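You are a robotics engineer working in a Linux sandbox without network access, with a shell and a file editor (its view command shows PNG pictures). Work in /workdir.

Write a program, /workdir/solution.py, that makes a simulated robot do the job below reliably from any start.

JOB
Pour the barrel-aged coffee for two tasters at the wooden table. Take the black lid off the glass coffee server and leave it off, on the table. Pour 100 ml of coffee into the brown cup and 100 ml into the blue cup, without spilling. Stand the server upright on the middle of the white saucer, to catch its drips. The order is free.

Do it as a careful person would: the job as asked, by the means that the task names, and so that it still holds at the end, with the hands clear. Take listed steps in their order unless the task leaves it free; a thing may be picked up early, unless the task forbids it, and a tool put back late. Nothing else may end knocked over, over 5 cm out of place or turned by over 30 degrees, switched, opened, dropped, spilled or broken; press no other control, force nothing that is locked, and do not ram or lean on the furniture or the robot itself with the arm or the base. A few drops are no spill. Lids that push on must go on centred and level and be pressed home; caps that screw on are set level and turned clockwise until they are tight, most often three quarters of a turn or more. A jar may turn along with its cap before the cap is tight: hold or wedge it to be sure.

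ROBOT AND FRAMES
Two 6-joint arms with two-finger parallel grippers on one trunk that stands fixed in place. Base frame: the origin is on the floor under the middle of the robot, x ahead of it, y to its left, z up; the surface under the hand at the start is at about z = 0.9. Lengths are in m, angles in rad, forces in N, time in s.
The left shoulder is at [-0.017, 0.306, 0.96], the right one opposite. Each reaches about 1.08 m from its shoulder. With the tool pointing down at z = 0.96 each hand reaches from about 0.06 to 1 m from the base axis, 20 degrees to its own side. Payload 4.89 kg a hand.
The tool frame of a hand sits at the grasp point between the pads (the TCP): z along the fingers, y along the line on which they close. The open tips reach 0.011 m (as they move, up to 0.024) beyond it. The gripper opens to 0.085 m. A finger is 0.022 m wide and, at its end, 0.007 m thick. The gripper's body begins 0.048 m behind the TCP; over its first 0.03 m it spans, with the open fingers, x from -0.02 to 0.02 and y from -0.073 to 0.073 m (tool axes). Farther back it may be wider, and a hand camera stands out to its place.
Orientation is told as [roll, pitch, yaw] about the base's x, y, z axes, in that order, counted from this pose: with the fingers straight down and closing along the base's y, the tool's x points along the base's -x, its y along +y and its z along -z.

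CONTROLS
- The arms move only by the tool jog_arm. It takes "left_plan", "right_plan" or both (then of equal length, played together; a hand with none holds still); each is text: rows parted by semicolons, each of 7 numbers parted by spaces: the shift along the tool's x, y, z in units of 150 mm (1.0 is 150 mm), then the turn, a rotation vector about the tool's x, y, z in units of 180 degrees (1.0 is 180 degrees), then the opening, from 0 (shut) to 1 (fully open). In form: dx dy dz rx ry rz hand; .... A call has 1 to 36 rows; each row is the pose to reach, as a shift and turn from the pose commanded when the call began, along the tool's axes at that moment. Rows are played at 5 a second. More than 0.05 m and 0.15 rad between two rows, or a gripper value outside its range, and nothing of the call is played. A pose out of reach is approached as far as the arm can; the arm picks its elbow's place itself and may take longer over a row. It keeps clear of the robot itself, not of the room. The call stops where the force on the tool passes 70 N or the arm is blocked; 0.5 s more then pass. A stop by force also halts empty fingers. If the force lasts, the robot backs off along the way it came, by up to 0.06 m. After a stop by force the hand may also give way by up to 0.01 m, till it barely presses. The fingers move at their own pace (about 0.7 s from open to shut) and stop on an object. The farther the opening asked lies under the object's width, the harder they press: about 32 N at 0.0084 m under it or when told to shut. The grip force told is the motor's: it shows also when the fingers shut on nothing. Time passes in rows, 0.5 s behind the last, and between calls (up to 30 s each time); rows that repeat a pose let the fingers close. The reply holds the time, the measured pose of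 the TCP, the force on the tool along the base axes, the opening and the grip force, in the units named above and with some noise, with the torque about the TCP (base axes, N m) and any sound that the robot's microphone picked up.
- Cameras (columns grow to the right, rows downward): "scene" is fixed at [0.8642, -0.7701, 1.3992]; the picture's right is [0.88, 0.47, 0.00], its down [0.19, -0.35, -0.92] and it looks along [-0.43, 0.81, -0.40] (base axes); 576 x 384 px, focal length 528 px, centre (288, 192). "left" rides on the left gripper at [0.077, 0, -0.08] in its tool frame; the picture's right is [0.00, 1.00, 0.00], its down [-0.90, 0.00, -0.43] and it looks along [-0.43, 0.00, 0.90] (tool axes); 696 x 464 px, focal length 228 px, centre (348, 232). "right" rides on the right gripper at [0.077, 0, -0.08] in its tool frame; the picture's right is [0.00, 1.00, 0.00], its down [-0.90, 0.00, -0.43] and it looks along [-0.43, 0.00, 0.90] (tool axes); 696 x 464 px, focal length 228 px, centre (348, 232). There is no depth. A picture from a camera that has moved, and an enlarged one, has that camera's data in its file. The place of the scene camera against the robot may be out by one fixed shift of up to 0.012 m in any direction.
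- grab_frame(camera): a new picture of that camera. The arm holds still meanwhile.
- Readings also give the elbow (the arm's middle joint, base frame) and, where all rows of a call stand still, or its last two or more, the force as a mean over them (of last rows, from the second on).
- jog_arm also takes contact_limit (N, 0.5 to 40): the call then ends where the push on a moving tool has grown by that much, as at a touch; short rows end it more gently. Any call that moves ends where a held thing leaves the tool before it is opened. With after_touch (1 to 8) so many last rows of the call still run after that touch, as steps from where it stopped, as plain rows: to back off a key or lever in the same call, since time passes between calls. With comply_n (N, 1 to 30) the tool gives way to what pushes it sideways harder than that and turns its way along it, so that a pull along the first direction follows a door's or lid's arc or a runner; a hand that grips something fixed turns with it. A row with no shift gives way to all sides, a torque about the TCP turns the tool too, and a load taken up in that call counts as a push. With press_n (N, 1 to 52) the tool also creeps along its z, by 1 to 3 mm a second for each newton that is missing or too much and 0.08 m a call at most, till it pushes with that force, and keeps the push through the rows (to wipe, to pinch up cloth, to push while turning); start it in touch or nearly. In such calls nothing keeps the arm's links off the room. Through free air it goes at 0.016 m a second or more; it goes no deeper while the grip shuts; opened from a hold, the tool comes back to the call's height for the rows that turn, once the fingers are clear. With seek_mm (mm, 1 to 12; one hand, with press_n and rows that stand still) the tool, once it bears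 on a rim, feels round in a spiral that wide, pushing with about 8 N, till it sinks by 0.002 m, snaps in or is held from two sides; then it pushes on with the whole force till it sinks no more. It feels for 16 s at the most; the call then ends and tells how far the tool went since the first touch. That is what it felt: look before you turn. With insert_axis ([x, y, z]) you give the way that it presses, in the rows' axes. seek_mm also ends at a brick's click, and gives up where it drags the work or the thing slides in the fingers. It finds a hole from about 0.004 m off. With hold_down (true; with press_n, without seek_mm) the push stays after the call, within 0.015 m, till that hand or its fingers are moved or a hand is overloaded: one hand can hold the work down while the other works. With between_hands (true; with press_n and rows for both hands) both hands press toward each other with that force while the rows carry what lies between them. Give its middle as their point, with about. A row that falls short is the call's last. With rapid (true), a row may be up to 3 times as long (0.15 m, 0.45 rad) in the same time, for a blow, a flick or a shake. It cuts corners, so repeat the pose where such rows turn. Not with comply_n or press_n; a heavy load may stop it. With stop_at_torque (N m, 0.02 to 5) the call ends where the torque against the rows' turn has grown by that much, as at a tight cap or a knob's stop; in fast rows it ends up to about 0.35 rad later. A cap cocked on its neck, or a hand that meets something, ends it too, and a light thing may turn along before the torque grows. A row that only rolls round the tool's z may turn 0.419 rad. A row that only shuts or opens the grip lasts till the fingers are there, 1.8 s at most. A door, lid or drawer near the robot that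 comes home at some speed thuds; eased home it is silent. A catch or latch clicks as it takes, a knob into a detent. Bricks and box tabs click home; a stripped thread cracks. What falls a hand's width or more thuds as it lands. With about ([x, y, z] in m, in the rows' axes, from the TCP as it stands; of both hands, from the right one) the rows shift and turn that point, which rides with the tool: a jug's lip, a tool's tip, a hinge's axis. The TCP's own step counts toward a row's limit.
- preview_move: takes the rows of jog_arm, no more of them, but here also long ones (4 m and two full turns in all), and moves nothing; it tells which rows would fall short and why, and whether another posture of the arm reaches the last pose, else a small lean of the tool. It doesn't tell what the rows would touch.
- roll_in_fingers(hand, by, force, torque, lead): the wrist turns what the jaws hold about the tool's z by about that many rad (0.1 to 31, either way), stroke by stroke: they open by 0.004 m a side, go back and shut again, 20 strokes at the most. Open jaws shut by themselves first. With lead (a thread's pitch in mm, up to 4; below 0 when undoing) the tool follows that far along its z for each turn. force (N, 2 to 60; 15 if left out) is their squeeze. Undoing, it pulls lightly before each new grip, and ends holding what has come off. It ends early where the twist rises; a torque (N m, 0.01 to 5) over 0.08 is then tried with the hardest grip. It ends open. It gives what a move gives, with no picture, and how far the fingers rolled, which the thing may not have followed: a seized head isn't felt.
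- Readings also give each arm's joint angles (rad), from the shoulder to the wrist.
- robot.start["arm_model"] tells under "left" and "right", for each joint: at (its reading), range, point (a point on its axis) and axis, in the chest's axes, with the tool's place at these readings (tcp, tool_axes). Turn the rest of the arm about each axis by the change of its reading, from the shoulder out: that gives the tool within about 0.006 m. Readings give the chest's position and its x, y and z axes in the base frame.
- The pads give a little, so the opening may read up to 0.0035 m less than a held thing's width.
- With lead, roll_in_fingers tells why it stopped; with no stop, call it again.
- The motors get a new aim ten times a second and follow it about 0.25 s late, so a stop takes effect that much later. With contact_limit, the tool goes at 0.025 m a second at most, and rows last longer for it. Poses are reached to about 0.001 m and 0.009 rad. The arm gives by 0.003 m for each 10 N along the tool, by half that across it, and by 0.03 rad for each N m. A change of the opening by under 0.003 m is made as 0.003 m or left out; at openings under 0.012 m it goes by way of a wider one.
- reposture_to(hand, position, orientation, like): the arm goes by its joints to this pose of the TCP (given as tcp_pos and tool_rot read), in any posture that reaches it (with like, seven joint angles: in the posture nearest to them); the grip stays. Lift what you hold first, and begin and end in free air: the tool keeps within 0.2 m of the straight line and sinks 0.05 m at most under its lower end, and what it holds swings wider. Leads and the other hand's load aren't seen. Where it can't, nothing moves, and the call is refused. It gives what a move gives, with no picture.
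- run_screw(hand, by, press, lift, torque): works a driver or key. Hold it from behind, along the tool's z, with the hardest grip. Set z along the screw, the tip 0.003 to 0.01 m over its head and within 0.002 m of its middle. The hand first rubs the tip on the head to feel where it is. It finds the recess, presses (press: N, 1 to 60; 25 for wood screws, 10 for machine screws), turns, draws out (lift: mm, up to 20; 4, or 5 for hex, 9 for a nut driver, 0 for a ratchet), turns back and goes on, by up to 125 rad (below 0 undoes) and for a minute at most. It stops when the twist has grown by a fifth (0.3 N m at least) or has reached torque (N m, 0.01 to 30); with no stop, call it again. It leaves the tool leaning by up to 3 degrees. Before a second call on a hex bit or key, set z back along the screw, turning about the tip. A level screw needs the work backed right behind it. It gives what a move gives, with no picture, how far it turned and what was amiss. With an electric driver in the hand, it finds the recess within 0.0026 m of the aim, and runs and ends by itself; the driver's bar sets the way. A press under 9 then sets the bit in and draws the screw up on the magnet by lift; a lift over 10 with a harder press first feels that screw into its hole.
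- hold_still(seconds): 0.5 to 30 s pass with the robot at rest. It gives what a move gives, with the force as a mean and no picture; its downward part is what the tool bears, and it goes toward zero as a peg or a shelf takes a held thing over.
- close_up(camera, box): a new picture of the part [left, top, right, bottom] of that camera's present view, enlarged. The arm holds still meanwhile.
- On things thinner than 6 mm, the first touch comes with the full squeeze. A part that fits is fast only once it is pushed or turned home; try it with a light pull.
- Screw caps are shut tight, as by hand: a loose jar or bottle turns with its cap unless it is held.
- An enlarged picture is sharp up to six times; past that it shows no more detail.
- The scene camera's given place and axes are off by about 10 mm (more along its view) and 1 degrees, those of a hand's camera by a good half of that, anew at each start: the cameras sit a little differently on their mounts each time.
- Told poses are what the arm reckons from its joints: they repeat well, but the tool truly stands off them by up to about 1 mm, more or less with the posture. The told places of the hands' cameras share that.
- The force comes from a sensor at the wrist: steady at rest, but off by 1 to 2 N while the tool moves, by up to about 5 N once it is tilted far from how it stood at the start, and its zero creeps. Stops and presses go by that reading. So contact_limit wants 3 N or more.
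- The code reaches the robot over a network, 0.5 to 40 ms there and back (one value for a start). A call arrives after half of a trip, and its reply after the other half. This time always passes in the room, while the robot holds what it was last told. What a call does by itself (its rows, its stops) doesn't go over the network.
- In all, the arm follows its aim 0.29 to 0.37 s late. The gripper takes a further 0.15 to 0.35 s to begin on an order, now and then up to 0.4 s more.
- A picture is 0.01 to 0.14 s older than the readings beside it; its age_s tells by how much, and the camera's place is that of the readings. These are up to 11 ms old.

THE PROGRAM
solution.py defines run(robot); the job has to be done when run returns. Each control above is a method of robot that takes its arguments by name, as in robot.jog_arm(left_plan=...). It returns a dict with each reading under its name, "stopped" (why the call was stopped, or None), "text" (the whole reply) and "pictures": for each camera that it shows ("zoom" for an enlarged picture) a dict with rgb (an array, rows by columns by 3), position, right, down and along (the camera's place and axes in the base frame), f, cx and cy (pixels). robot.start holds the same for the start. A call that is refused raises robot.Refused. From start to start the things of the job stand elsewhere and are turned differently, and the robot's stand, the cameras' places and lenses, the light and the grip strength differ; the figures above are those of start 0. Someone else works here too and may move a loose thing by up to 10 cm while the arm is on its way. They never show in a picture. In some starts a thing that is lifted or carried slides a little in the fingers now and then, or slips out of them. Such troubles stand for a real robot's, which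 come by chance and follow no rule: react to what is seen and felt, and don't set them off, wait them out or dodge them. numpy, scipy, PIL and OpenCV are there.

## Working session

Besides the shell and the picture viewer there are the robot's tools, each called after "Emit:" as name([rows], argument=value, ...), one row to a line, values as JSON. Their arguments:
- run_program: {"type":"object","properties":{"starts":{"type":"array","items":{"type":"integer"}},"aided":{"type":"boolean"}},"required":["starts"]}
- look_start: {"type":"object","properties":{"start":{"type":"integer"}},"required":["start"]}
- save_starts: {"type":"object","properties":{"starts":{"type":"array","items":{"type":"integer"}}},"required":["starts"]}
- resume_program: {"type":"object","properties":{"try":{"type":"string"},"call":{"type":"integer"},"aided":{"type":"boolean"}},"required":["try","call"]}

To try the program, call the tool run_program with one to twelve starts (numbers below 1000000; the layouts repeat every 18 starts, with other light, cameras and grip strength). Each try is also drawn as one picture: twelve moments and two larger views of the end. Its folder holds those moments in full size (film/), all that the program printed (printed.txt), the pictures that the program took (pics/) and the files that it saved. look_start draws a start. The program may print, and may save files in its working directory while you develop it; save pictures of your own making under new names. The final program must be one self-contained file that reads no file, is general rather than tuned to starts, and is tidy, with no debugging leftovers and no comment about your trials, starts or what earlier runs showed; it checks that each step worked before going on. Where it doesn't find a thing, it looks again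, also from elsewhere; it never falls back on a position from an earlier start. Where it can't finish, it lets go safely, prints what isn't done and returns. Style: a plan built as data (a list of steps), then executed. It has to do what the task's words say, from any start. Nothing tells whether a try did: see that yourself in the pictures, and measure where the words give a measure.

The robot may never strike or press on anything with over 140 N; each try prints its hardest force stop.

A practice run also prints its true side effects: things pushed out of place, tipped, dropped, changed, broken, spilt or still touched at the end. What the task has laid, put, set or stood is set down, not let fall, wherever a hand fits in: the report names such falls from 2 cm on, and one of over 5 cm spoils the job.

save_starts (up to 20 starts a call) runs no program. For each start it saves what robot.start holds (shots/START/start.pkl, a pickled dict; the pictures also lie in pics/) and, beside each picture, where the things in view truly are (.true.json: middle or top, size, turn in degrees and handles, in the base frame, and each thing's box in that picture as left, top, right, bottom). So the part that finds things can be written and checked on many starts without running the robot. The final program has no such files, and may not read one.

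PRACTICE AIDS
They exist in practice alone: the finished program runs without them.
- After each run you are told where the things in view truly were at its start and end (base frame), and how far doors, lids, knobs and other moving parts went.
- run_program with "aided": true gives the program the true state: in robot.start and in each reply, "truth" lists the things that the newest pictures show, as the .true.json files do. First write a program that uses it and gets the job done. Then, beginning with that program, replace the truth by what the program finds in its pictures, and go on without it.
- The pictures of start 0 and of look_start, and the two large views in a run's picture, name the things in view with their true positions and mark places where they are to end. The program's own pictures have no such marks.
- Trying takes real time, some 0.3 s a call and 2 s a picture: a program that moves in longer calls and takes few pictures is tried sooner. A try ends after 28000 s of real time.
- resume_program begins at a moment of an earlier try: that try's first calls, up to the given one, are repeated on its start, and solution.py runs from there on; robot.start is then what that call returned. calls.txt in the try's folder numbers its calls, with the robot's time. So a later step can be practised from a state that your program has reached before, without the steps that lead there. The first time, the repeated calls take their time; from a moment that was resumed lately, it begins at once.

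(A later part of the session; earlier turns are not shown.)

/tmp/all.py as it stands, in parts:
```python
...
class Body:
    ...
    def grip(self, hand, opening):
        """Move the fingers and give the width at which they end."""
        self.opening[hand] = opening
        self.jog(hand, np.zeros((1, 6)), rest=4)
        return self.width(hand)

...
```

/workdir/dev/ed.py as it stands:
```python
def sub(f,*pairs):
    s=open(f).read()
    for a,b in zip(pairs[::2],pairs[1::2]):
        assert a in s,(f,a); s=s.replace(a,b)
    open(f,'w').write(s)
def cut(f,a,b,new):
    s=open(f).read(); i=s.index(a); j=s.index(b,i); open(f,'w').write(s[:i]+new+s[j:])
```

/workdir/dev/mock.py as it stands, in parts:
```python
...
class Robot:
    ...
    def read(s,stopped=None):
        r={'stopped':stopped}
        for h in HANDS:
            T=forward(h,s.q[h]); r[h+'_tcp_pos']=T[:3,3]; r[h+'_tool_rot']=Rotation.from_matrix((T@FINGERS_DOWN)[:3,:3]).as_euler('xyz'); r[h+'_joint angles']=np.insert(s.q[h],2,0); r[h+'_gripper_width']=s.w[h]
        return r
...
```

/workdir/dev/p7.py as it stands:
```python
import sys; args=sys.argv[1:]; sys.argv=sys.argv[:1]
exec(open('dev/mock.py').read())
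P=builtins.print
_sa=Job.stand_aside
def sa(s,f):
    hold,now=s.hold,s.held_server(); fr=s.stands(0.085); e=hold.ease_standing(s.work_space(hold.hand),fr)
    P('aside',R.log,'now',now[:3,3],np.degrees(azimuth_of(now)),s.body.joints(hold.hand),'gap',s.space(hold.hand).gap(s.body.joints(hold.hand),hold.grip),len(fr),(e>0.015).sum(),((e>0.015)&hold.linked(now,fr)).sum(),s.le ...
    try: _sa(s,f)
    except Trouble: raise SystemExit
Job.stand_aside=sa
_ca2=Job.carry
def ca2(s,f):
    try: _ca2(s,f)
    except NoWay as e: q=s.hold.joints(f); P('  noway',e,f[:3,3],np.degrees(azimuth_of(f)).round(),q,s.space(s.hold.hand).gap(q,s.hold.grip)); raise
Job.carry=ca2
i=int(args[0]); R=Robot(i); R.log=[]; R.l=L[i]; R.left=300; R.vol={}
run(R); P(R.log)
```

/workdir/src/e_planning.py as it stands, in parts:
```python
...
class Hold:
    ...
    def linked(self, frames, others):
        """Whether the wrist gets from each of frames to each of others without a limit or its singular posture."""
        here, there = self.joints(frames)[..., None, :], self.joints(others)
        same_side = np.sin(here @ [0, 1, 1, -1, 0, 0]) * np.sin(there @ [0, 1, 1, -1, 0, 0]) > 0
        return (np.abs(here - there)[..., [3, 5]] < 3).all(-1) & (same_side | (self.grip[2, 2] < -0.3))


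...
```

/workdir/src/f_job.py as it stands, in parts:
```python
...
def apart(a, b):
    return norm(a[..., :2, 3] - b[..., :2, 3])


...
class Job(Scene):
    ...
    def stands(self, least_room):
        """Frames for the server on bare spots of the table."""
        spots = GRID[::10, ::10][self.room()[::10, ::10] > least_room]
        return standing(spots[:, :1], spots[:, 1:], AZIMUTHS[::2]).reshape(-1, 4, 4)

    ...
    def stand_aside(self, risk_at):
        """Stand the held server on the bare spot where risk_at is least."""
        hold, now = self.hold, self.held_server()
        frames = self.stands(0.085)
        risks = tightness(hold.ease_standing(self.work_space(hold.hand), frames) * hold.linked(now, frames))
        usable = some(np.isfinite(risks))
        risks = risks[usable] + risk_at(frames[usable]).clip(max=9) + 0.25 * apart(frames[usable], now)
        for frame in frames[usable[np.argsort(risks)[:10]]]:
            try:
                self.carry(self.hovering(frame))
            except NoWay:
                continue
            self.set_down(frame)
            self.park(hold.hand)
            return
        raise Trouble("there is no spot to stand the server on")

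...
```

```bash
cut -c1-330 /tmp/m1 /tmp/m2 | sed 's/ 99 ml.//g; s/calls.*gap -[0-9]*//'
```

```text
0 29s  L-1/-1/p16/s0 c1.0 R-1/-1/p16/s0 c1.0 s0.7 Done.
1 19s  L+1/+1/p23/s0 c1.0 c1.0 s0.7 Done.
2 27s  R+1/-1/p16/s0 c1.0 c1.0 L-1/+1/p16/s0 s0.6 Done.
3 25s  R+1/+1/p23/s0 c0.9 R-1/-1/p16/s0 c0.9 s0.5 Done.
4 23s  R-1/+1/p16/s0 c1.0 c1.0 s0.6 Done.
5 20s  L-1/+1/p8/s0 c1.0 c1.0 s0.5 Done.
6 24s  R+1/+1/p23/s0 c1.0 c1.0 s0.6 Done.
7 16s  L-1/-1/p16/s0 c1.0 R+1/+1/p16/s12 c1.0 s0.8 Done.
8 28s  R-1/+1/p16/s0 c1.0 c1.0 s0.5 Done.
9 33s  R+1/+1/p23/s0 c1.0 L-1/-1/p16/s0 c1.0 s0.7 Done.
10 23s  R+1/-1/p23/s0 c1.0 c1.0 s0.6 Done.
11 28s  pinch left R+1/+1/p16/s24 HIGH25 c1.0 L+1/+1/p16/s12 L+1/+1/p16/s0 Could not pour 100 ml into the other cup: no grip brings the server to where it has to go. R-1/-1/p0/s0 c0.4 s0.7 Done.
12 24s  R-1/+1/p16/s0 c1.0 c1.0 s0.6 Done.
13 28s  L+1/-1/p23/s0 c0.8 R-1/+1/p16/s0 c1.0 L+1/+1/p30/s12 s0.7 Done.
14 394s  L+1/+1/p23/s0 HIGH25 c1.0 HIGH25 c0.8 Could not stand the server on the middle of the saucer: there is no spot to stand the server on. Could not let go safely: there is no spot to stand the server on. Not done: stand the server on the middle of the saucer; take the hands clear.
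15 24s  L-1/+1/p16/s0 c1.0 c1.0 s0.6 Done.
16 23s  R-1/-1/p8/s0 c1.0 c1.0 s0.6 Done.
```

```bash
cd /workdir && sleep 20; cat /tmp/m2 | tail -1 | cut -c1-300; kill -- -$(cat /tmp/bash_jobs.1000/6313f7bcba76/pid) 2>/dev/null; export OMP_NUM_THREADS=1 OPENBLAS_NUM_THREADS=1; (timeout 200 python3 dev/p7.py 14 > /tmp/m1 2>&1 & timeout 200 python3 dev/p7.py 11 > /tmp/m2 2>&1; wait); cut -c1-330 /tmp/m1 /tmp/m2 | sed 's/np.float64//g'
```

```text
17 22s calls 101 rows 1204 gap -18 R+1/+1/p23/s0 c1.0 99 ml. R-1/+1/p8/s0 c1.0 99 ml. s0.5 Done.
aside ['L+1/+1/p23/s0', 'HIGH25', 'c1.0', '99 ml.', 'HIGH25', 'c0.8', '99 ml.'] now [ 0.96 -0.1   1.02] -109.99974512294357 [ 0.48  1.16  0.48  2.82  1.62 -2.93] gap 0.055002268014175196 3474 320 30 {0: (0.1235025773880696), 1: (0.12350257738806783), 'saucer': (0.02)}
  noway no clear way for the server [0.34 0.11 0.99] 40.0 [0.55 0.52 1.23 0.61 1.93 0.03] 0.044613230662050016
  noway no clear way for the server [0.34 0.15 0.99] 40.0 [0.5  0.45 1.33 0.65 1.98 0.01] 0.04091732753778493
  noway no clear way for the server [0.34 0.19 0.99] 40.0 [ 0.44  0.39  1.43  0.69  2.04 -0.02] 0.03694914881595002
  noway no clear way for the server [0.34 0.19 0.99] 60.0 [0.29 0.37 1.45 0.67 1.85 0.07] 0.06113112796673068
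  noway no clear way for the server [0.3  0.11 0.99] 40.0 [0.59 0.45 1.33 0.64 1.9  0.05] 0.05143331651408485
  noway no clear way for the server [0.38 0.07 0.99] 40.0 [0.57 0.67 0.99 0.51 1.92 0.04] 0.040265097060186925
  noway no clear way for the server [0.34 0.23 0.99] 60.0 [0.22 0.32 1.52 0.69 1.91 0.04] 0.05414798090616198
  noway no clear way for the server [0.3  0.15 0.99] 40.0 [0.53 0.38 1.44 0.68 1.95 0.02] 0.047102104198050734
  noway no clear way for the server [0.3  0.19 0.99] 40.0 [ 0.47  0.32  1.53  0.71  2.01 -0.01] 0.04237527318015967
  noway no clear way for the server [0.34 0.27 0.99] 60.0 [0.15 0.28 1.58 0.72 1.98 0.01] 0.0470987281848914
aside ['pinch left', 'R+1/+1/p16/s24', 'HIGH25', 'c1.0', '99 ml.'] now [ 1.06 -0.28  1.02] -80.00001636791617 [-0.24  1.05  0.72  2.87  0.85  2.65] gap 0.032062050617927954 3564 295 228 {0: (0.4346468085170958), 1: (1.2418051549973699), 'saucer': (0.028443468610198846)}
  noway no clear way for the server [ 0.98 -0.11  1.02] -120.0 [ 0.5   1.24  0.38  2.88  1.7  -2.92] 0.020112943346003147
aside ['pinch left', 'R+1/+1/p16/s24', 'HIGH25', 'c1.0', '99 ml.', 'L+1/+1/p16/s12'] now [0.34 0.19 1.  ] 39.99979477429904 [0.36 0.46 1.34 0.56 1.91 0.07] gap 0.04655451714348745 3564 130 130 {0: (0.4346468085170958), 1: (1.2418051549973699), 'saucer': (0.028443468610198846)}
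aside ['pinch left', 'R+1/+1/p16/s24', 'HIGH25', 'c1.0', '99 ml.', 'L+1/+1/p16/s12', 'L+1/+1/p16/s0'] now [0.34 0.19 1.  ] 99.99951016506479 [-0.02  0.25  1.65  0.61  1.47  0.21] gap 0.08299774349983086 3564 114 114 {0: (0.4346468085170958), 1: (1.2418051549973699), 'saucer': (0.028443468610198846)}
['pinch left', 'R+1/+1/p16/s24', 'HIGH25', 'c1.0', '99 ml.', 'L+1/+1/p16/s12', 'L+1/+1/p16/s0', 'Could not pour 100 ml into the other cup: no grip brings the server to where it has to go.', 'R-1/-1/p0/s0', 'c0.4', '99 ml.', 's0.7', 'Done.']
```

```bash
cd /workdir && python3 - <<'EOF'
exec(open('dev/ed.py').read())
sub('src/e_planning.py','''        return (np.abs(here - there)[..., [3, 5]] < 3).all(-1) & (same_side | (self.grip[2, 2] < -0.3))
''','''        swings = (here - there)[..., [3, 5]]
        passes_over = (self.grip[2, 2] < -0.3) & (swings.prod(-1) > 0)
        return (np.abs(swings) < 3).all(-1) & (same_side | passes_over)
''')
sub('src/f_job.py','''        frames = self.stands(0.085)
''','''        frames = self.stands(0.08)
        if apart(self.server, self.saucer) > 0.1:
            frames = np.concatenate([frames, self.server[None]])
''')
EOF
cat > dev/mockall.sh <<'EOF'
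#!/bin/bash
cd /workdir; export OMP_NUM_THREADS=1 OPENBLAS_NUM_THREADS=1
echo "$@" | tr ' ' '\n' | xargs -P2 -I{} sh -c 'timeout 150 python3 dev/mock.py {} || echo {} TIMEOUT' 2>&1 | sed 's/ 99 ml.//g; s/calls.*gap -[0-9]*//; s/ c1.0/ c/g; s/\/s0//g; s/Could not [^:]*:/!/g' | sort -n | cut -c1-300
EOF
chmod +x dev/mockall.sh; dev/mockall.sh $(seq 0 17); ./build.sh d
```

```text
0 47s  L-1/-1/p16 c R-1/-1/p16 c s0.7 Done.
1 39s  L-1/+1/p16 c0.9 L+1/-1/p23 c s0.7 Done.
2 55s  R+1/-1/p16 c c L-1/+1/p16 s0.6 Done.
3 46s  R+1/+1/p23 c0.9 R-1/-1/p16 c0.9 s0.5 Done.
4 46s  R-1/+1/p16 c c s0.6 Done.
5 41s  L-1/+1/p8 c c s0.5 Done.
6 55s  R+1/+1/p23 c c s0.6 Done.
7 32s  L-1/-1/p16 c R+1/+1/p16/s12 c s0.8 Done.
8 45s  R-1/+1/p16 c c s0.5 Done.
9 52s  R+1/+1/p23 c L-1/-1/p16 c s0.7 Done.
10 42s  R+1/-1/p23 c c s0.6 Done.
11 38s  pinch left R+1/+1/p16/s24 HIGH25 c R-1/-1/p0 c0.4 s0.7 Done.
12 46s  R-1/+1/p16 c c s0.6 Done.
13 69s  L+1/-1/p23 c0.8 R-1/+1/p16 c L+1/+1/p30/s12 s0.7 Done.
14 40s  L+1/+1/p23 HIGH25 c HIGH25 c0.8 L-1/+1/p16 s0.7 Done.
15 51s  L-1/+1/p16 c c s0.6 Done.
16 50s  R-1/-1/p8 c c s0.6 Done.
17 64s  R+1/+1/p23 c R-1/+1/p8 c s0.5 Done.
1559 solution.py
```

```bash
cd /workdir; ls; wc -l src/*.py; cat build.sh; cat src/a_geometry.py src/b_arm.py
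```

```text
build.sh
dev
pics
runs
shots
solution.py
src
start0
   96 src/a_geometry.py
  101 src/b_arm.py
  359 src/c_vision.py
  111 src/d_body.py
  174 src/e_planning.py
  590 src/f_job.py
   38 src/g_plan.py
 1469 total
#!/bin/bash
cd /workdir
if [ "$1" = "d" ]; then cat src/*.py dev/debug.py ${2:+dev/$2} > solution.py; else cat src/*.py > solution.py; fi
python3 -c "import ast;ast.parse(open('solution.py').read())" && wc -l solution.py
"""Take the lid off a coffee server, pour 100 ml into each of two cups, stand the server on a saucer.

Lengths are in m, angles in rad, poses are 4x4 matrices in the base frame.
"""
import itertools
import math
from dataclasses import dataclass, field, replace
from functools import cached_property, lru_cache

import cv2
import numpy as np
from scipy import ndimage
from scipy.optimize import least_squares
from scipy.spatial.transform import Rotation

rad = np.radians
X, Y, Z = np.eye(3)
HANDS = ("left", "right")
TABLE_Z = 0.9


class Trouble(Exception):
    """A step has not worked; it may be tried again."""


class NoWay(Trouble):
    """No clear way was found; the arm is in free air."""


class Bump(Trouble):
    """An arm has run into something."""


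# ---------------------------------------------------------------- geometry

def vec(x, y, z):
    return np.stack(np.broadcast_arrays(x, y, z), -1).astype(float)


def norm(v):
    return np.linalg.norm(v, axis=-1)


def unit(v):
    return v / np.maximum(norm(v), 1e-12)[..., None]


def dot(a, b):
    return (a * b).sum(-1)


def heading(azimuth):
    return vec(np.cos(azimuth), np.sin(azimuth), 0)


def wrap(angle):
    return (angle + np.pi) % (2 * np.pi) - np.pi


def pose(position=(0, 0, 0), axes=np.eye(3)):
    position = np.asarray(position, float)
    out = np.zeros(np.broadcast_shapes(position.shape[:-1], axes.shape[:-2]) + (4, 4))
    out[..., :3, :3], out[..., :3, 3], out[..., 3, 3] = axes, position, 1
    return out


def turn(axis, angle):
    vectors = np.asarray(angle, float)[..., None] * axis
    axes = Rotation.from_rotvec(vectors.reshape(-1, 3)).as_matrix()
    return pose(axes=axes.reshape(vectors.shape[:-1] + (3, 3)))


def nudge(six):
    """The pose for a shift and a rotation vector."""
    return pose(six[:3], Rotation.from_rotvec(six[3:]).as_matrix())


def offset(a, b):
    """The shift and the rotation vector from pose a to pose b, in a's axes."""
    step = np.linalg.inv(a) @ b
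    return np.concatenate([step[..., :3, 3], Rotation.from_matrix(step[..., :3, :3]).as_rotvec()], -1)


def apply(frame, points):
    return points @ np.swapaxes(frame[..., :3, :3], -1, -2) + frame[..., None, :3, 3]


def combos(*values):
    """Every combination of the values, as one flat array for each argument."""
    return [a.ravel() for a in np.meshgrid(*values, indexing="ij")]


def between(a, b, count):
    return np.array([a @ nudge(offset(a, b) * t) for t in np.linspace(0, 1, count)])


# ---------------------------------------------------------------- the arms
# Joints are the six that move. The left arm is the mirror image of the right one.

SHOULDER = np.array([0.06, -0.42, 0.96])
UPPER_ARM, FOREARM, WRIST_SIDE, WRIST_LINK, TOOL_LENGTH = 0.425, 0.392, 0.134, 0.1, 0.242
JOINT_LOW = np.array([-0.5, -0.85, 0.1, -1.13, -2.5, -3.03])
JOINT_HIGH = np.array([2.0, 1.6, 2.8, 4.7, 2.5, 3.03])
MIRROR = {"left": np.array([1, -1, 1]), "right": np.array([1, 1, 1])}
FULL_OPENING = 0.085
FINGERS_DOWN = pose(axes=np.diag([-1.0, 1.0, -1.0]))
CAMERA_MOUNT = pose([0.077, 0, -0.08], Rotation.from_euler("zy", [90, -25.5], degrees=True).as_matrix())

# Resting joints for the two postures of the wrist: +1 suits a steep hand, -1 a level one.
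REST = {1: np.array([-0.3, -0.45, 1.55, 1.1, 1.57, 0.0]),
        -1: np.array([-0.3, -0.45, 1.55, -0.6, -1.57, 0.0])}
CROSSING = {wrist: np.array([-0.3, -0.45, 1.55, 0.3, 0.35 * wrist, 0.0]) for wrist in REST}
JOINT_SPREAD = np.array([0.3, 0.3, 0.35, 0.5, 0.5, 0.7])

# Balls (x, y, z, radius) that cover the hand in its tool frame, with the fingers shut.
HAND_BALLS = np.array([
    [0, 0, -0.255, 0.046], [0, 0, -0.21, 0.044], [0, 0, -0.165, 0.044], [0, 0, -0.125, 0.042],
    [0.085, 0, -0.095, 0.027], [0.055, 0, -0.115, 0.015], [-0.044, 0, -0.118, 0.022],
    [-0.044, 0, -0.098, 0.022], [0, 0, -0.085, 0.034], [0, 0.04, -0.062, 0.022], [0, -0.04, -0.062, 0.022],
    [0, 0.022, -0.03, 0.018], [0, -0.022, -0.03, 0.018], [0, 0, 0.006, 0.019], [0, 0, 0.006, 0.019]])
FINGER_TRAVEL = np.outer([0] * 9 + [0.15, -0.15, 0.4, -0.4, 0.5, -0.5], Y)  # of these balls, for each m of opening
LIMB_RADII = np.repeat([0.056, 0.058, 0.04, 0.044], [7, 3, 9, 6])
ARM_RADII = np.concatenate([LIMB_RADII, HAND_BALLS[:, 3]])


def skeleton(q):
    """Elbow, three wrist points, the arm plane's normal and the tool's x and z, for a right arm."""
    q0, q1, q2, q3, q4, q5 = np.moveaxis(q, -1, 0)[..., None]
    out, normal = heading(q0[..., 0]), heading(q0[..., 0] + np.pi / 2)
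    link = np.cos(q1 + q2 - q3) * out - np.sin(q1 + q2 - q3) * Z
    elbow = SHOULDER + UPPER_ARM * (np.sin(q1) * out + np.cos(q1) * Z)
    wrist1 = elbow + FOREARM * (np.sin(q1 + q2) * out + np.cos(q1 + q2) * Z)
    wrist2 = wrist1 + WRIST_SIDE * normal
    z = np.cos(q4) * normal + np.sin(q4) * np.cross(normal, link)
    x = -np.cos(q5) * link - np.sin(q5) * np.cross(z, link)
    return elbow, wrist1, wrist2, wrist2 + WRIST_LINK * link, normal, x, z


def forward(hand, q):
    *_, wrist3, _, x, z = (v * MIRROR[hand] for v in skeleton(q))
    return pose(wrist3 + TOOL_LENGTH * z, np.stack([x, np.cross(z, x), z], -1))


def joint_room(q):
    """How far the joints are from their limits and from the wrist's singular posture."""
    return np.minimum(np.minimum(q - JOINT_LOW, JOINT_HIGH - q).min(-1), np.abs(q[..., 4]) - 0.25)


def within_range(q, wrist):
    return np.where(((joint_room(q) > 0) & (q[..., 4] * wrist > 0))[..., None], q, np.nan)


def inverse(hand, wrist, tool):
    """Joints for tool poses in one posture of the wrist; NaN where they are out of reach."""
    x, z, tcp = (tool[..., :3, i] * MIRROR[hand] for i in (0, 2, 3))
    wrist3 = tcp - TOOL_LENGTH * z - SHOULDER
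    with np.errstate(invalid="ignore", divide="ignore"):
        q0 = np.arctan2(wrist3[..., 1], wrist3[..., 0]) - np.arcsin(WRIST_SIDE / norm(wrist3[..., :2]))
        out, normal = heading(q0), heading(q0 + np.pi / 2)
        q4 = wrist * np.arccos(dot(z, normal))
        link = np.cross(z, normal) / np.sin(q4)[..., None]
        q5 = np.arctan2(-dot(x, np.cross(z, link)), -dot(x, link))
        wrist1 = wrist3 - WRIST_LINK * link
        ahead, high = dot(wrist1, out), wrist1[..., 2]
        q2 = np.arccos((ahead ** 2 + high ** 2 - UPPER_ARM ** 2 - FOREARM ** 2) / (2 * UPPER_ARM * FOREARM))
        q1 = np.arctan2(ahead, high) - np.arctan2(FOREARM * np.sin(q2), UPPER_ARM + FOREARM * np.cos(q2))
        q3 = wrap(q1 + q2 - np.arctan2(dot(link, out), link[..., 2])) + np.pi / 2
    return within_range(np.stack([q0, q1, q2, q3, q4, q5], -1), wrist)


def arm_balls(hand, q, opening):
    """Centres of the balls that cover an arm, matching ARM_RADII."""
    elbow, wrist1, wrist2, wrist3, normal, _, _ = skeleton(q)
    limbs = [(SHOULDER + 0.138 * normal, elbow + 0.138 * normal, 7),
             (elbow + 0.02 * normal, elbow + 0.14 * normal, 3),
             (elbow + 0.007 * normal, wrist1 + 0.007 * normal, 9),
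             (wrist1 - 0.012 * normal, wrist2 - 0.035 * normal, 3),
             (wrist2 - 0.15 * (wrist3 - wrist2), wrist3, 3)]
    centres = np.concatenate([np.linspace(a, b, n, axis=-2) for a, b, n in limbs], -2) * MIRROR[hand]
    return np.concatenate([centres, apply(forward(hand, q), HAND_BALLS[:, :3] + opening * FINGER_TRAVEL)], -2)


def ball_gap(centres, radii, others, other_radii):
    """The narrowest gap between two sets of balls."""
    squares = (dot(centres, centres)[..., None] + dot(others, others)[..., None, :]
               - 2 * centres @ np.swapaxes(others, -1, -2))
    return (np.sqrt(np.maximum(squares, 0)) - radii[:, None] - other_radii).min((-2, -1))


def post_gap(centres, radii, posts):
    """The narrowest gap between balls and upright cylinders (x, y, radius, top)."""
    aside = norm(centres[..., None, :2] - posts[:, :2]) - posts[:, 2]
    above = centres[..., None, 2] - posts[:, 3]
    gap = np.hypot(np.maximum(aside, 0), np.maximum(above, 0)) + np.minimum(np.maximum(aside, above), 0)
    return (gap - radii[:, None]).min((-2, -1))
```

```bash
cd /workdir; cat src/c_vision.py
```

```text
# ---------------------------------------------------------------- the things
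# Each has its frame at the middle of its foot. The server's x points to its handle.

CUP_RADIUS, CUP_HEIGHT = 0.0495, 0.058
SAUCER_RADIUS, SAUCER_HEIGHT = 0.0745, 0.019
COLLAR_OUTSIDE, COLLAR_INSIDE, COLLAR_LOW, COLLAR_HIGH = 0.0434, 0.0412, 0.085, 0.1074
KNOB_RADIUS, KNOB_LAID = 0.0228, 0.02
TUBE_RADIUS = 0.0046
HANDLE = np.array([[0.0592, 0, 0.1088], [0.0678, 0, 0.1018], [0.0745, 0, 0.0898], [0.0772, 0, 0.0779],
                   [0.0791, 0, 0.062], [0.077, 0, 0.0505], [0.0705, 0, 0.0418]])
# Inside of a cup: height, radius and the millilitres that wet the wall up to there.
CUP_WALL = np.array([[0.006, 0.022, 0], [0.011, 0.031, 8], [0.017, 0.0352, 27], [0.02, 0.0368, 39],
                     [0.026, 0.0399, 66], [0.032, 0.0422, 97.5], [0.038, 0.0437, 131], [0.053, 0.0457, 225]])
RIMS = {"cup": (CUP_RADIUS, CUP_HEIGHT), "saucer": (SAUCER_RADIUS, SAUCER_HEIGHT)}

HOOKED = pose([0.0765, 0, 0.08])  # where the fingers hold the handle

# How far a fit may move a thing along and about its own axes.
SLIDING = np.array([0.03, 0.03, 0, 0, 0, 0])
TURNING = np.array([0.03, 0.03, 0, 0, 0, 0.3])
IN_HAND = np.array([0.003, 0, 0.004, 0.15, 0.1, 0.15])
RIM_PLAY = np.array([0.03, 0.03, 0.005, 0, 0, 0])


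def standing(x, y, azimuth=0.0, z=TABLE_Z):
    return pose(vec(x, y, z)) @ turn(Z, azimuth)


def azimuth_of(frame):
    return math.atan2(frame[1, 0], frame[0, 0])


def upright(frame, z):
    return standing(*frame[:2, 3], azimuth_of(frame), z)


def circle(radius, height, eye, count=72):
    """Points of a level circle and, for each, the way out of its outline as seen from eye."""
    out = heading(np.linspace(0, 2 * np.pi, count, endpoint=False))
    points = radius * out + height * Z
    across = unit(np.cross(points - eye, np.cross(Z, out)))
    return points, across * np.sign(dot(across, out))[:, None]


def tube(line, radius, eye, count=24):
    """The same for both flanks of a tube along a line."""
    at = np.linspace(0, len(line) - 1, count)
    middle, tangent = (np.stack([np.interp(at, np.arange(len(line)), c) for c in a.T], -1)
                       for a in (line, np.gradient(line, axis=0)))
    across = unit(np.cross(tangent, middle - eye))
    across = np.concatenate([across, -across])
    return np.tile(middle, (2, 1)) + radius * across, across


def outline(kind, eye):
    """The outline by which a thing is measured, in its own frame."""
    if kind in RIMS:
        return circle(*RIMS[kind], eye)
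    if kind == "lid":
        return circle(KNOB_RADIUS, KNOB_LAID, eye)
    parts = [tube(HANDLE, TUBE_RADIUS, eye)] if kind == "server" else []
    for height, side in ((COLLAR_HIGH, 1), (COLLAR_LOW, -1)):
        for radius, outward in ((COLLAR_OUTSIDE, 1), (COLLAR_INSIDE, -1)):
            points, across = circle(radius, height, eye)
            shows = dot(points[:, :2], points[:, :2] - eye[:2]) * side * outward > 0
            parts.append((points[shows], outward * across[shows]))
    return tuple(np.concatenate(p) for p in zip(*parts))


# ---------------------------------------------------------------- pictures

def ramp(value, low, high):
    return np.clip((value - low) / (high - low), 0, 1).astype(np.float32)


def pooled(maps, doubt):
    """Mean of the maps that know a cell, drawn toward zero where few do."""
    return np.nansum(maps, 0) / (np.isfinite(maps).sum(0) + doubt)


class View:
    """A picture with its camera. mounts holds the corrections found for the cameras' told places."""

    def __init__(self, camera, picture, mounts, opening=None, wood_colour=None):
        self.camera, self.mounts, self.opening = camera, mounts, opening
        self.rgb = np.asarray(picture["rgb"], np.float32)
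        self.f, self.centre = picture["f"], np.array([picture["cx"], picture["cy"]])
        axes = np.column_stack([picture[k] for k in ("right", "down", "along")])
        self.told = pose(picture["position"], Rotation.from_matrix(axes).as_matrix())
        if wood_colour is None:
            r, g, b = np.moveaxis(self.rgb, -1, 0)
            warm = (r > 80) & (g < r) & (g > 0.55 * r) & (b < 0.62 * r)
            wood_colour = np.median(self.rgb[warm], axis=0) if warm.sum() > 500 else np.array([190, 140, 60])
        self.wood_colour = wood_colour

    @property
    def frame(self):
        return self.told @ nudge(self.mounts[self.camera])

    @property
    def eye(self):
        return self.frame[:3, 3]

    def project(self, points):
        local = (points - self.eye) @ self.frame[:3, :3]
        depth = np.where(local[..., 2:] > 0.01, local[..., 2:], np.nan)
        return self.centre + self.f * local[..., :2] / depth

    @cached_property
    def open_sight(self):
        """Where the picture is not covered by its own hand."""
        rows, columns = np.indices(self.rgb.shape[:2])
        if self.opening is None:
            return np.ones(rows.shape, bool)
        aside = np.abs(columns - self.centre[0]) - 2100 * self.opening / 2
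        below = rows - (236 + 32 * (self.opening / FULL_OPENING) ** 2)
        fingers = (below > 0) & (aside > -26) & (aside < 36 + np.maximum(0.8 * below, 2.4 * below - 70))
        return ~fingers & (rows < 375)

    def sample(self, image, points):
        """Values of an image of this view at points in space; NaN where these are out of sight."""
        pixels = np.nan_to_num(self.project(points) - 0.5, nan=-9).astype(np.float32)
        source = np.where(self.open_sight, image, np.nan).astype(np.float32)
        return cv2.remap(source, pixels, None, cv2.INTER_LINEAR, borderValue=np.nan)

    @cached_property
    def tone(self):
        """Log of each colour, relative to the table's wood."""
        return np.log((cv2.GaussianBlur(self.rgb, (0, 0), 0.7) + 8) / (self.wood_colour + 8))

    @cached_property
    def pale(self):
        return ramp(self.tone[..., 2] - self.tone[..., 0], 0.3, 0.6) * ramp(self.tone[..., 2], 0.1, 0.4)

    @cached_property
    def dark(self):
        return ramp(self.tone[..., 0], -0.6, -1.1)

    @cached_property
    def green(self):
        red, green, blue = np.moveaxis(self.tone, -1, 0)
        return ramp(green - red, 0.55, 0.75) * ramp(blue - green, 1.0, 0.8)

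    @cached_property
    def wood(self):
        red, green, blue = np.moveaxis(self.tone, -1, 0)
        return ramp(blue - red, 0.62, 0.45) * ramp(red, -0.8, -0.55) * ramp(np.abs(green - red), 0.25, 0.15)


@dataclass
class Edges:
    """Found edges: each says that a point of the thing lies in a plane through the camera."""
    view: View
    points: np.ndarray
    planes: np.ndarray
    share: float

    def misses(self, frame, mount=None):
        """By how many pixels the outline of a thing at frame lies outside each edge."""
        camera = self.view.frame if mount is None else self.view.told @ nudge(mount)
        local = apply(np.linalg.inv(camera) @ frame, self.points)
        return dot(self.planes, local) / norm(local) * min(self.view.f, 600)


def find_edges(view, kind, frame, reach):
    """Search the outline of a thing, expected at frame, up to reach across."""
    own, across = outline(kind, apply(np.linalg.inv(frame), view.eye[None])[0])
    points, across = apply(frame, own), across @ frame[:3, :3].T
    step = 0.4 * np.median(norm(points - view.eye)) / view.f
    count = int(reach / step) + 4
    lines = points[:, None] + across[:, None] * step * np.arange(-count, count + 1)[:, None]
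    if kind in RIMS:
        profile = -view.sample(view.rgb[..., 2], lines) / view.wood_colour[0]
    else:
        profile = view.sample(view.rgb[..., 0], lines) / view.wood_colour[0]
    seen = np.isfinite(profile).all(1)
    rise = ndimage.gaussian_filter1d(np.nan_to_num(profile), 1.5, order=1, mode="nearest")
    best = np.argmax(rise[:, 1:-1] * np.hanning(4 * count - 1)[count:-count], 1) + 1
    before, peak, after = (rise[np.arange(len(best)), best + k] for k in (-1, 0, 1))
    good = seen & (peak > 0.018) & (peak >= before) & (peak >= after)
    fine = 0.5 * (before - after) / np.minimum(before - 2 * peak + after, -1e-9)
    rays = unit(points + across * (step * (best + fine - count))[:, None] - view.eye)
    planes = unit(across - dot(across, rays)[:, None] * rays) @ view.frame[:3, :3]
    return Edges(view, own[good], planes[good], good.mean())


def fit_outline(views, kind, frame, reaches=(0.01, 0.004, 0.002), play=SLIDING, pivot=np.eye(4)):
    """Move a thing onto its edges. Gives its frame and, for the best view, the share of edges that agree."""
    free = play > 0
    for reach in reaches:
        found = [find_edges(v, kind, frame, reach) for v in views]

        def moved(p, start=frame):
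            return start @ pivot @ nudge(np.diag(play)[:, free] @ p) @ np.linalg.inv(pivot)

        def misses(p):
            return np.concatenate([e.misses(moved(p)) for e in found] + [p])

        frame = moved(least_squares(misses, np.zeros(free.sum()), loss="cauchy", f_scale=250 * reach).x)
    return frame, max(e.share * np.mean(np.abs(e.misses(frame)) < 1.0) if e.share else 0.0 for e in found)


def handle_azimuth(views, frame):
    """The way that the server's handle points, and how clearly it shows."""
    azimuths = rad(np.arange(0, 360, 2))
    frames = standing(*frame[:2, 3], azimuths, frame[2, 3])
    line = apply(frames, np.concatenate([HANDLE[1:-1], (HANDLE[1:-2] + HANDLE[2:-1]) / 2]))
    contrasts = []
    for view in views:
        across = unit(np.cross(apply(frames, HANDLE[[4]]) - apply(frames, HANDLE[[1]]), line - view.eye))
        on, *beside = (view.sample(view.tone[..., 0], line + k * across) for k in (0, 0.01, -0.01))
        contrasts.append(np.clip(np.maximum(*beside) - on, 0, 0.6).mean(1)
                         + np.clip(np.minimum(*beside) - on, -0.3, 0.6).mean(1) - np.clip(on + 1.2, 0, 0.8).mean(1))
    score = pooled(contrasts, 0.15 * len(views))
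    return azimuths[np.argmax(score)], score.max()


def fit_standing(views, frame):
    """Like fit_outline, for the standing server with its handle any way round."""
    frame, _ = fit_outline(views, "collar", frame, (0.012, 0.005))
    azimuth, clarity = handle_azimuth(views, frame)
    frame, share = fit_outline(views, "server", standing(*frame[:2, 3], azimuth, frame[2, 3]), (0.006, 0.002), TURNING)
    return frame, share * (clarity > 0.45)


def fit_held(view, frame):
    """Like fit_outline, for the server that may have swung about its handle."""
    swings = [HOOKED @ turn(X, roll) @ turn(Z, yaw) @ np.linalg.inv(HOOKED)
              for roll, yaw in itertools.product(rad([0, -12, 12]), repeat=2)]
    fits = [fit_outline([view], "collar", frame @ swing, (0.01, 0.004, 0.002), IN_HAND, HOOKED) for swing in swings]
    return max(fits, key=lambda fit: fit[1] - 2 * norm(offset(frame @ HOOKED, fit[0] @ HOOKED)[:3]))


def coffee_in(view, cup):
    """The millilitres in a cup, from how high the coffee reaches on its far wall."""
    cup, share = fit_outline([view], "cup", cup, (0.006, 0.002, 0.001), RIM_PLAY)
    heights = np.arange(CUP_WALL[-1, 0], CUP_WALL[0, 0], -0.0001)
    radii = np.interp(heights, *CUP_WALL.T[:2])
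    away = np.arctan2(*(cup[:3, 3] - view.eye)[1::-1])
    wall = cup[:3, 3] + heading(away + rad(np.arange(-60, 61, 2)))[:, None] * radii[:, None] + heights[:, None] * Z
    shade = view.sample(view.rgb[..., 1], wall)
    white = shade[:, :30].mean(1)
    usable = (white > 0.55 * view.wood_colour[1]) & np.isfinite(shade).all(1)
    if share < 0.4 or usable.sum() < 15:
        raise Trouble("the inside of the cup is not in sight")
    rays = view.eye - wall
    exits = wall + rays * ((CUP_HEIGHT - heights) / rays[..., 2])[..., None]
    hidden = norm(exits[..., :2] - cup[:2, 3]) > CUP_RADIUS - 0.004
    profile = np.ma.median(np.ma.array(shade / white[:, None], mask=hidden)[usable], 0).filled(1)
    if profile.min() > 0.35:
        return 0.0
    dry = max(np.argmax(profile <= 0.35) - 45, 0)  # on the wall above the meniscus
    level = heights[dry + np.argmax(profile[dry:] < 0.75 * profile[dry])]
    return float(np.interp(level, *CUP_WALL.T[::2]))


# ---------------------------------------------------------------- searching the table

CELL = 0.004
GRID = np.stack(np.meshgrid(np.arange(0.1, 1.3, CELL), np.arange(-0.65, 0.65, CELL), indexing="ij"), -1)


def layer(height):
    return vec(GRID[..., 0], GRID[..., 1], TABLE_Z + height)


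def ring_mean(values, inner, outer):
    """Mean of a grid over a ring round each cell; NaN where less than 60 % of the ring is known."""
    span = np.arange(-int(outer / CELL), int(outer / CELL) + 1) * CELL
    distance = np.hypot(*np.meshgrid(span, span))
    ring = ((distance >= inner) & (distance <= outer)).astype(np.float32)
    known = cv2.filter2D(np.isfinite(values).astype(np.float32), -1, ring, borderType=cv2.BORDER_CONSTANT)
    total = cv2.filter2D(np.nan_to_num(values), -1, ring, borderType=cv2.BORDER_CONSTANT)
    return np.where(known > 0.6 * ring.sum(), total / np.maximum(known, 1), np.nan)


def likeness(view, kind):
    """For each cell, how much the view looks as if the thing stood there."""
    if kind in RIMS:
        radius, height = RIMS[kind]
        pale = view.sample(view.pale, layer(height))
        return ring_mean(pale, radius - 0.011, radius - 0.002) - ring_mean(pale, radius + 0.004, radius + 0.014)
    if kind == "lid":
        dark = view.sample(view.dark, layer(KNOB_LAID))
        return ring_mean(dark, 0, KNOB_RADIUS - 0.002) - 2 * ring_mean(dark, 0.047, 0.06)
    collar = view.sample(view.dark, layer(0.1))
    return (ring_mean(collar, 0.034, 0.043) + ring_mean(view.sample(view.dark, layer(0.015)), 0, 0.05)) / 2 \
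        - 0.8 * ring_mean(collar, 0.085, 0.11)


def search(views, kind, count=1, slack=0.0, allowed=True):
    """The likeliest places of a thing, as (x, y) and likeness."""
    size = 2 * int(slack / CELL) + 1
    maps = [likeness(v, kind) for v in views]
    maps = [np.where(np.isfinite(m), ndimage.maximum_filter(np.nan_to_num(m, nan=-1), size), np.nan) for m in maps]
    score = ndimage.gaussian_filter(pooled(maps, 0.15 * len(views)), 0.8) * allowed
    places = []
    for _ in range(count):
        best = np.unravel_index(np.argmax(score), score.shape)
        places.append((GRID[best], score[best]))
        score = np.where(norm(GRID - GRID[best]) < 0.09, 0, score)
    return places


def calibrate(views, things, mounts):
    """Fit the cameras' true mounts and the places of round things (kind, frame) to all views at once."""
    cameras = sorted({v.camera for v in views})
    spread = np.tile([0.005] * 3 + [0.01] * 3, len(cameras))
    frames = [frame for _, frame in things]
    for reach in (0.004, 0.0025):
        found = []
        for view, (i, (kind, _)) in itertools.product(views, enumerate(things)):
            own, share = fit_outline([view], kind, frames[i], (0.02, 0.008, reach))
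            if share > 0.6 and norm(own[:2, 3] - frames[i][:2, 3]) < 5 * reach + 0.005:
                edges = find_edges(view, kind, own, reach)
                found.append((i, cameras.index(view.camera), edges))

        def misses(p):
            mount, place, blur = np.split(p, [len(spread), -len(cameras)])
            mount, place = mount.reshape(-1, 6), place.reshape(-1, 2)
            return np.concatenate([e.misses(standing(*place[i]), mount[c]) - 100 * blur[c] for i, c, e in found]
                                  + [mount.ravel() / spread])

        start = np.concatenate([mounts[c] for c in cameras] + [f[:2, 3] for f in frames] + [np.zeros(len(cameras))])
        fit = least_squares(misses, start, loss="soft_l1", f_scale=0.4, x_scale=0.01)
        mounts.update(zip(cameras, fit.x[:len(spread)].reshape(-1, 6)))
        frames = [standing(*xy) for xy in fit.x[len(spread):-len(cameras)].reshape(-1, 2)]


def spot(views, kind, allowed=True):
    """The frame of a thing that the views show within the allowed cells, or None."""
    if kind == "server":
        fits = [fit_standing(views, standing(*xy)) for xy, _ in search(views, kind, 3, allowed=allowed)]
    else:
        fits = [fit_outline(views, kind, standing(*xy)) for xy, score in search(views, kind, allowed=allowed)
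                if score > 0.35]
    frame, share = max(fits, key=lambda fit: fit[1], default=(None, 0))
    return frame if share > 0.3 else None


def find_bag(views):
    """Where the tall green coffee bag stands, or None: below its green, a column that hides the wood."""
    green = pooled([ring_mean(v.sample(v.green, layer(0.16)), 0, 0.04) for v in views], 0.15 * len(views))
    if green.max() < 0.08:
        return None
    solid = sum(pooled([ring_mean(1 - v.sample(v.wood, layer(height)), 0, 0.04) for v in views], 0.3)
                for height in (0.02, 0.06, 0.1, 0.14, 0.17))
    return GRID[np.unravel_index(np.argmax(solid * (green > 0.4 * green.max())), green.shape)]


def bare_table(views):
    """The cells where most views show bare wood."""
    return pooled([v.sample(v.wood, layer(0)) for v in views], 0.3) > 0.45


def cells_near(frame, distance):
    return norm(GRID - frame[:2, 3]) < distance
```

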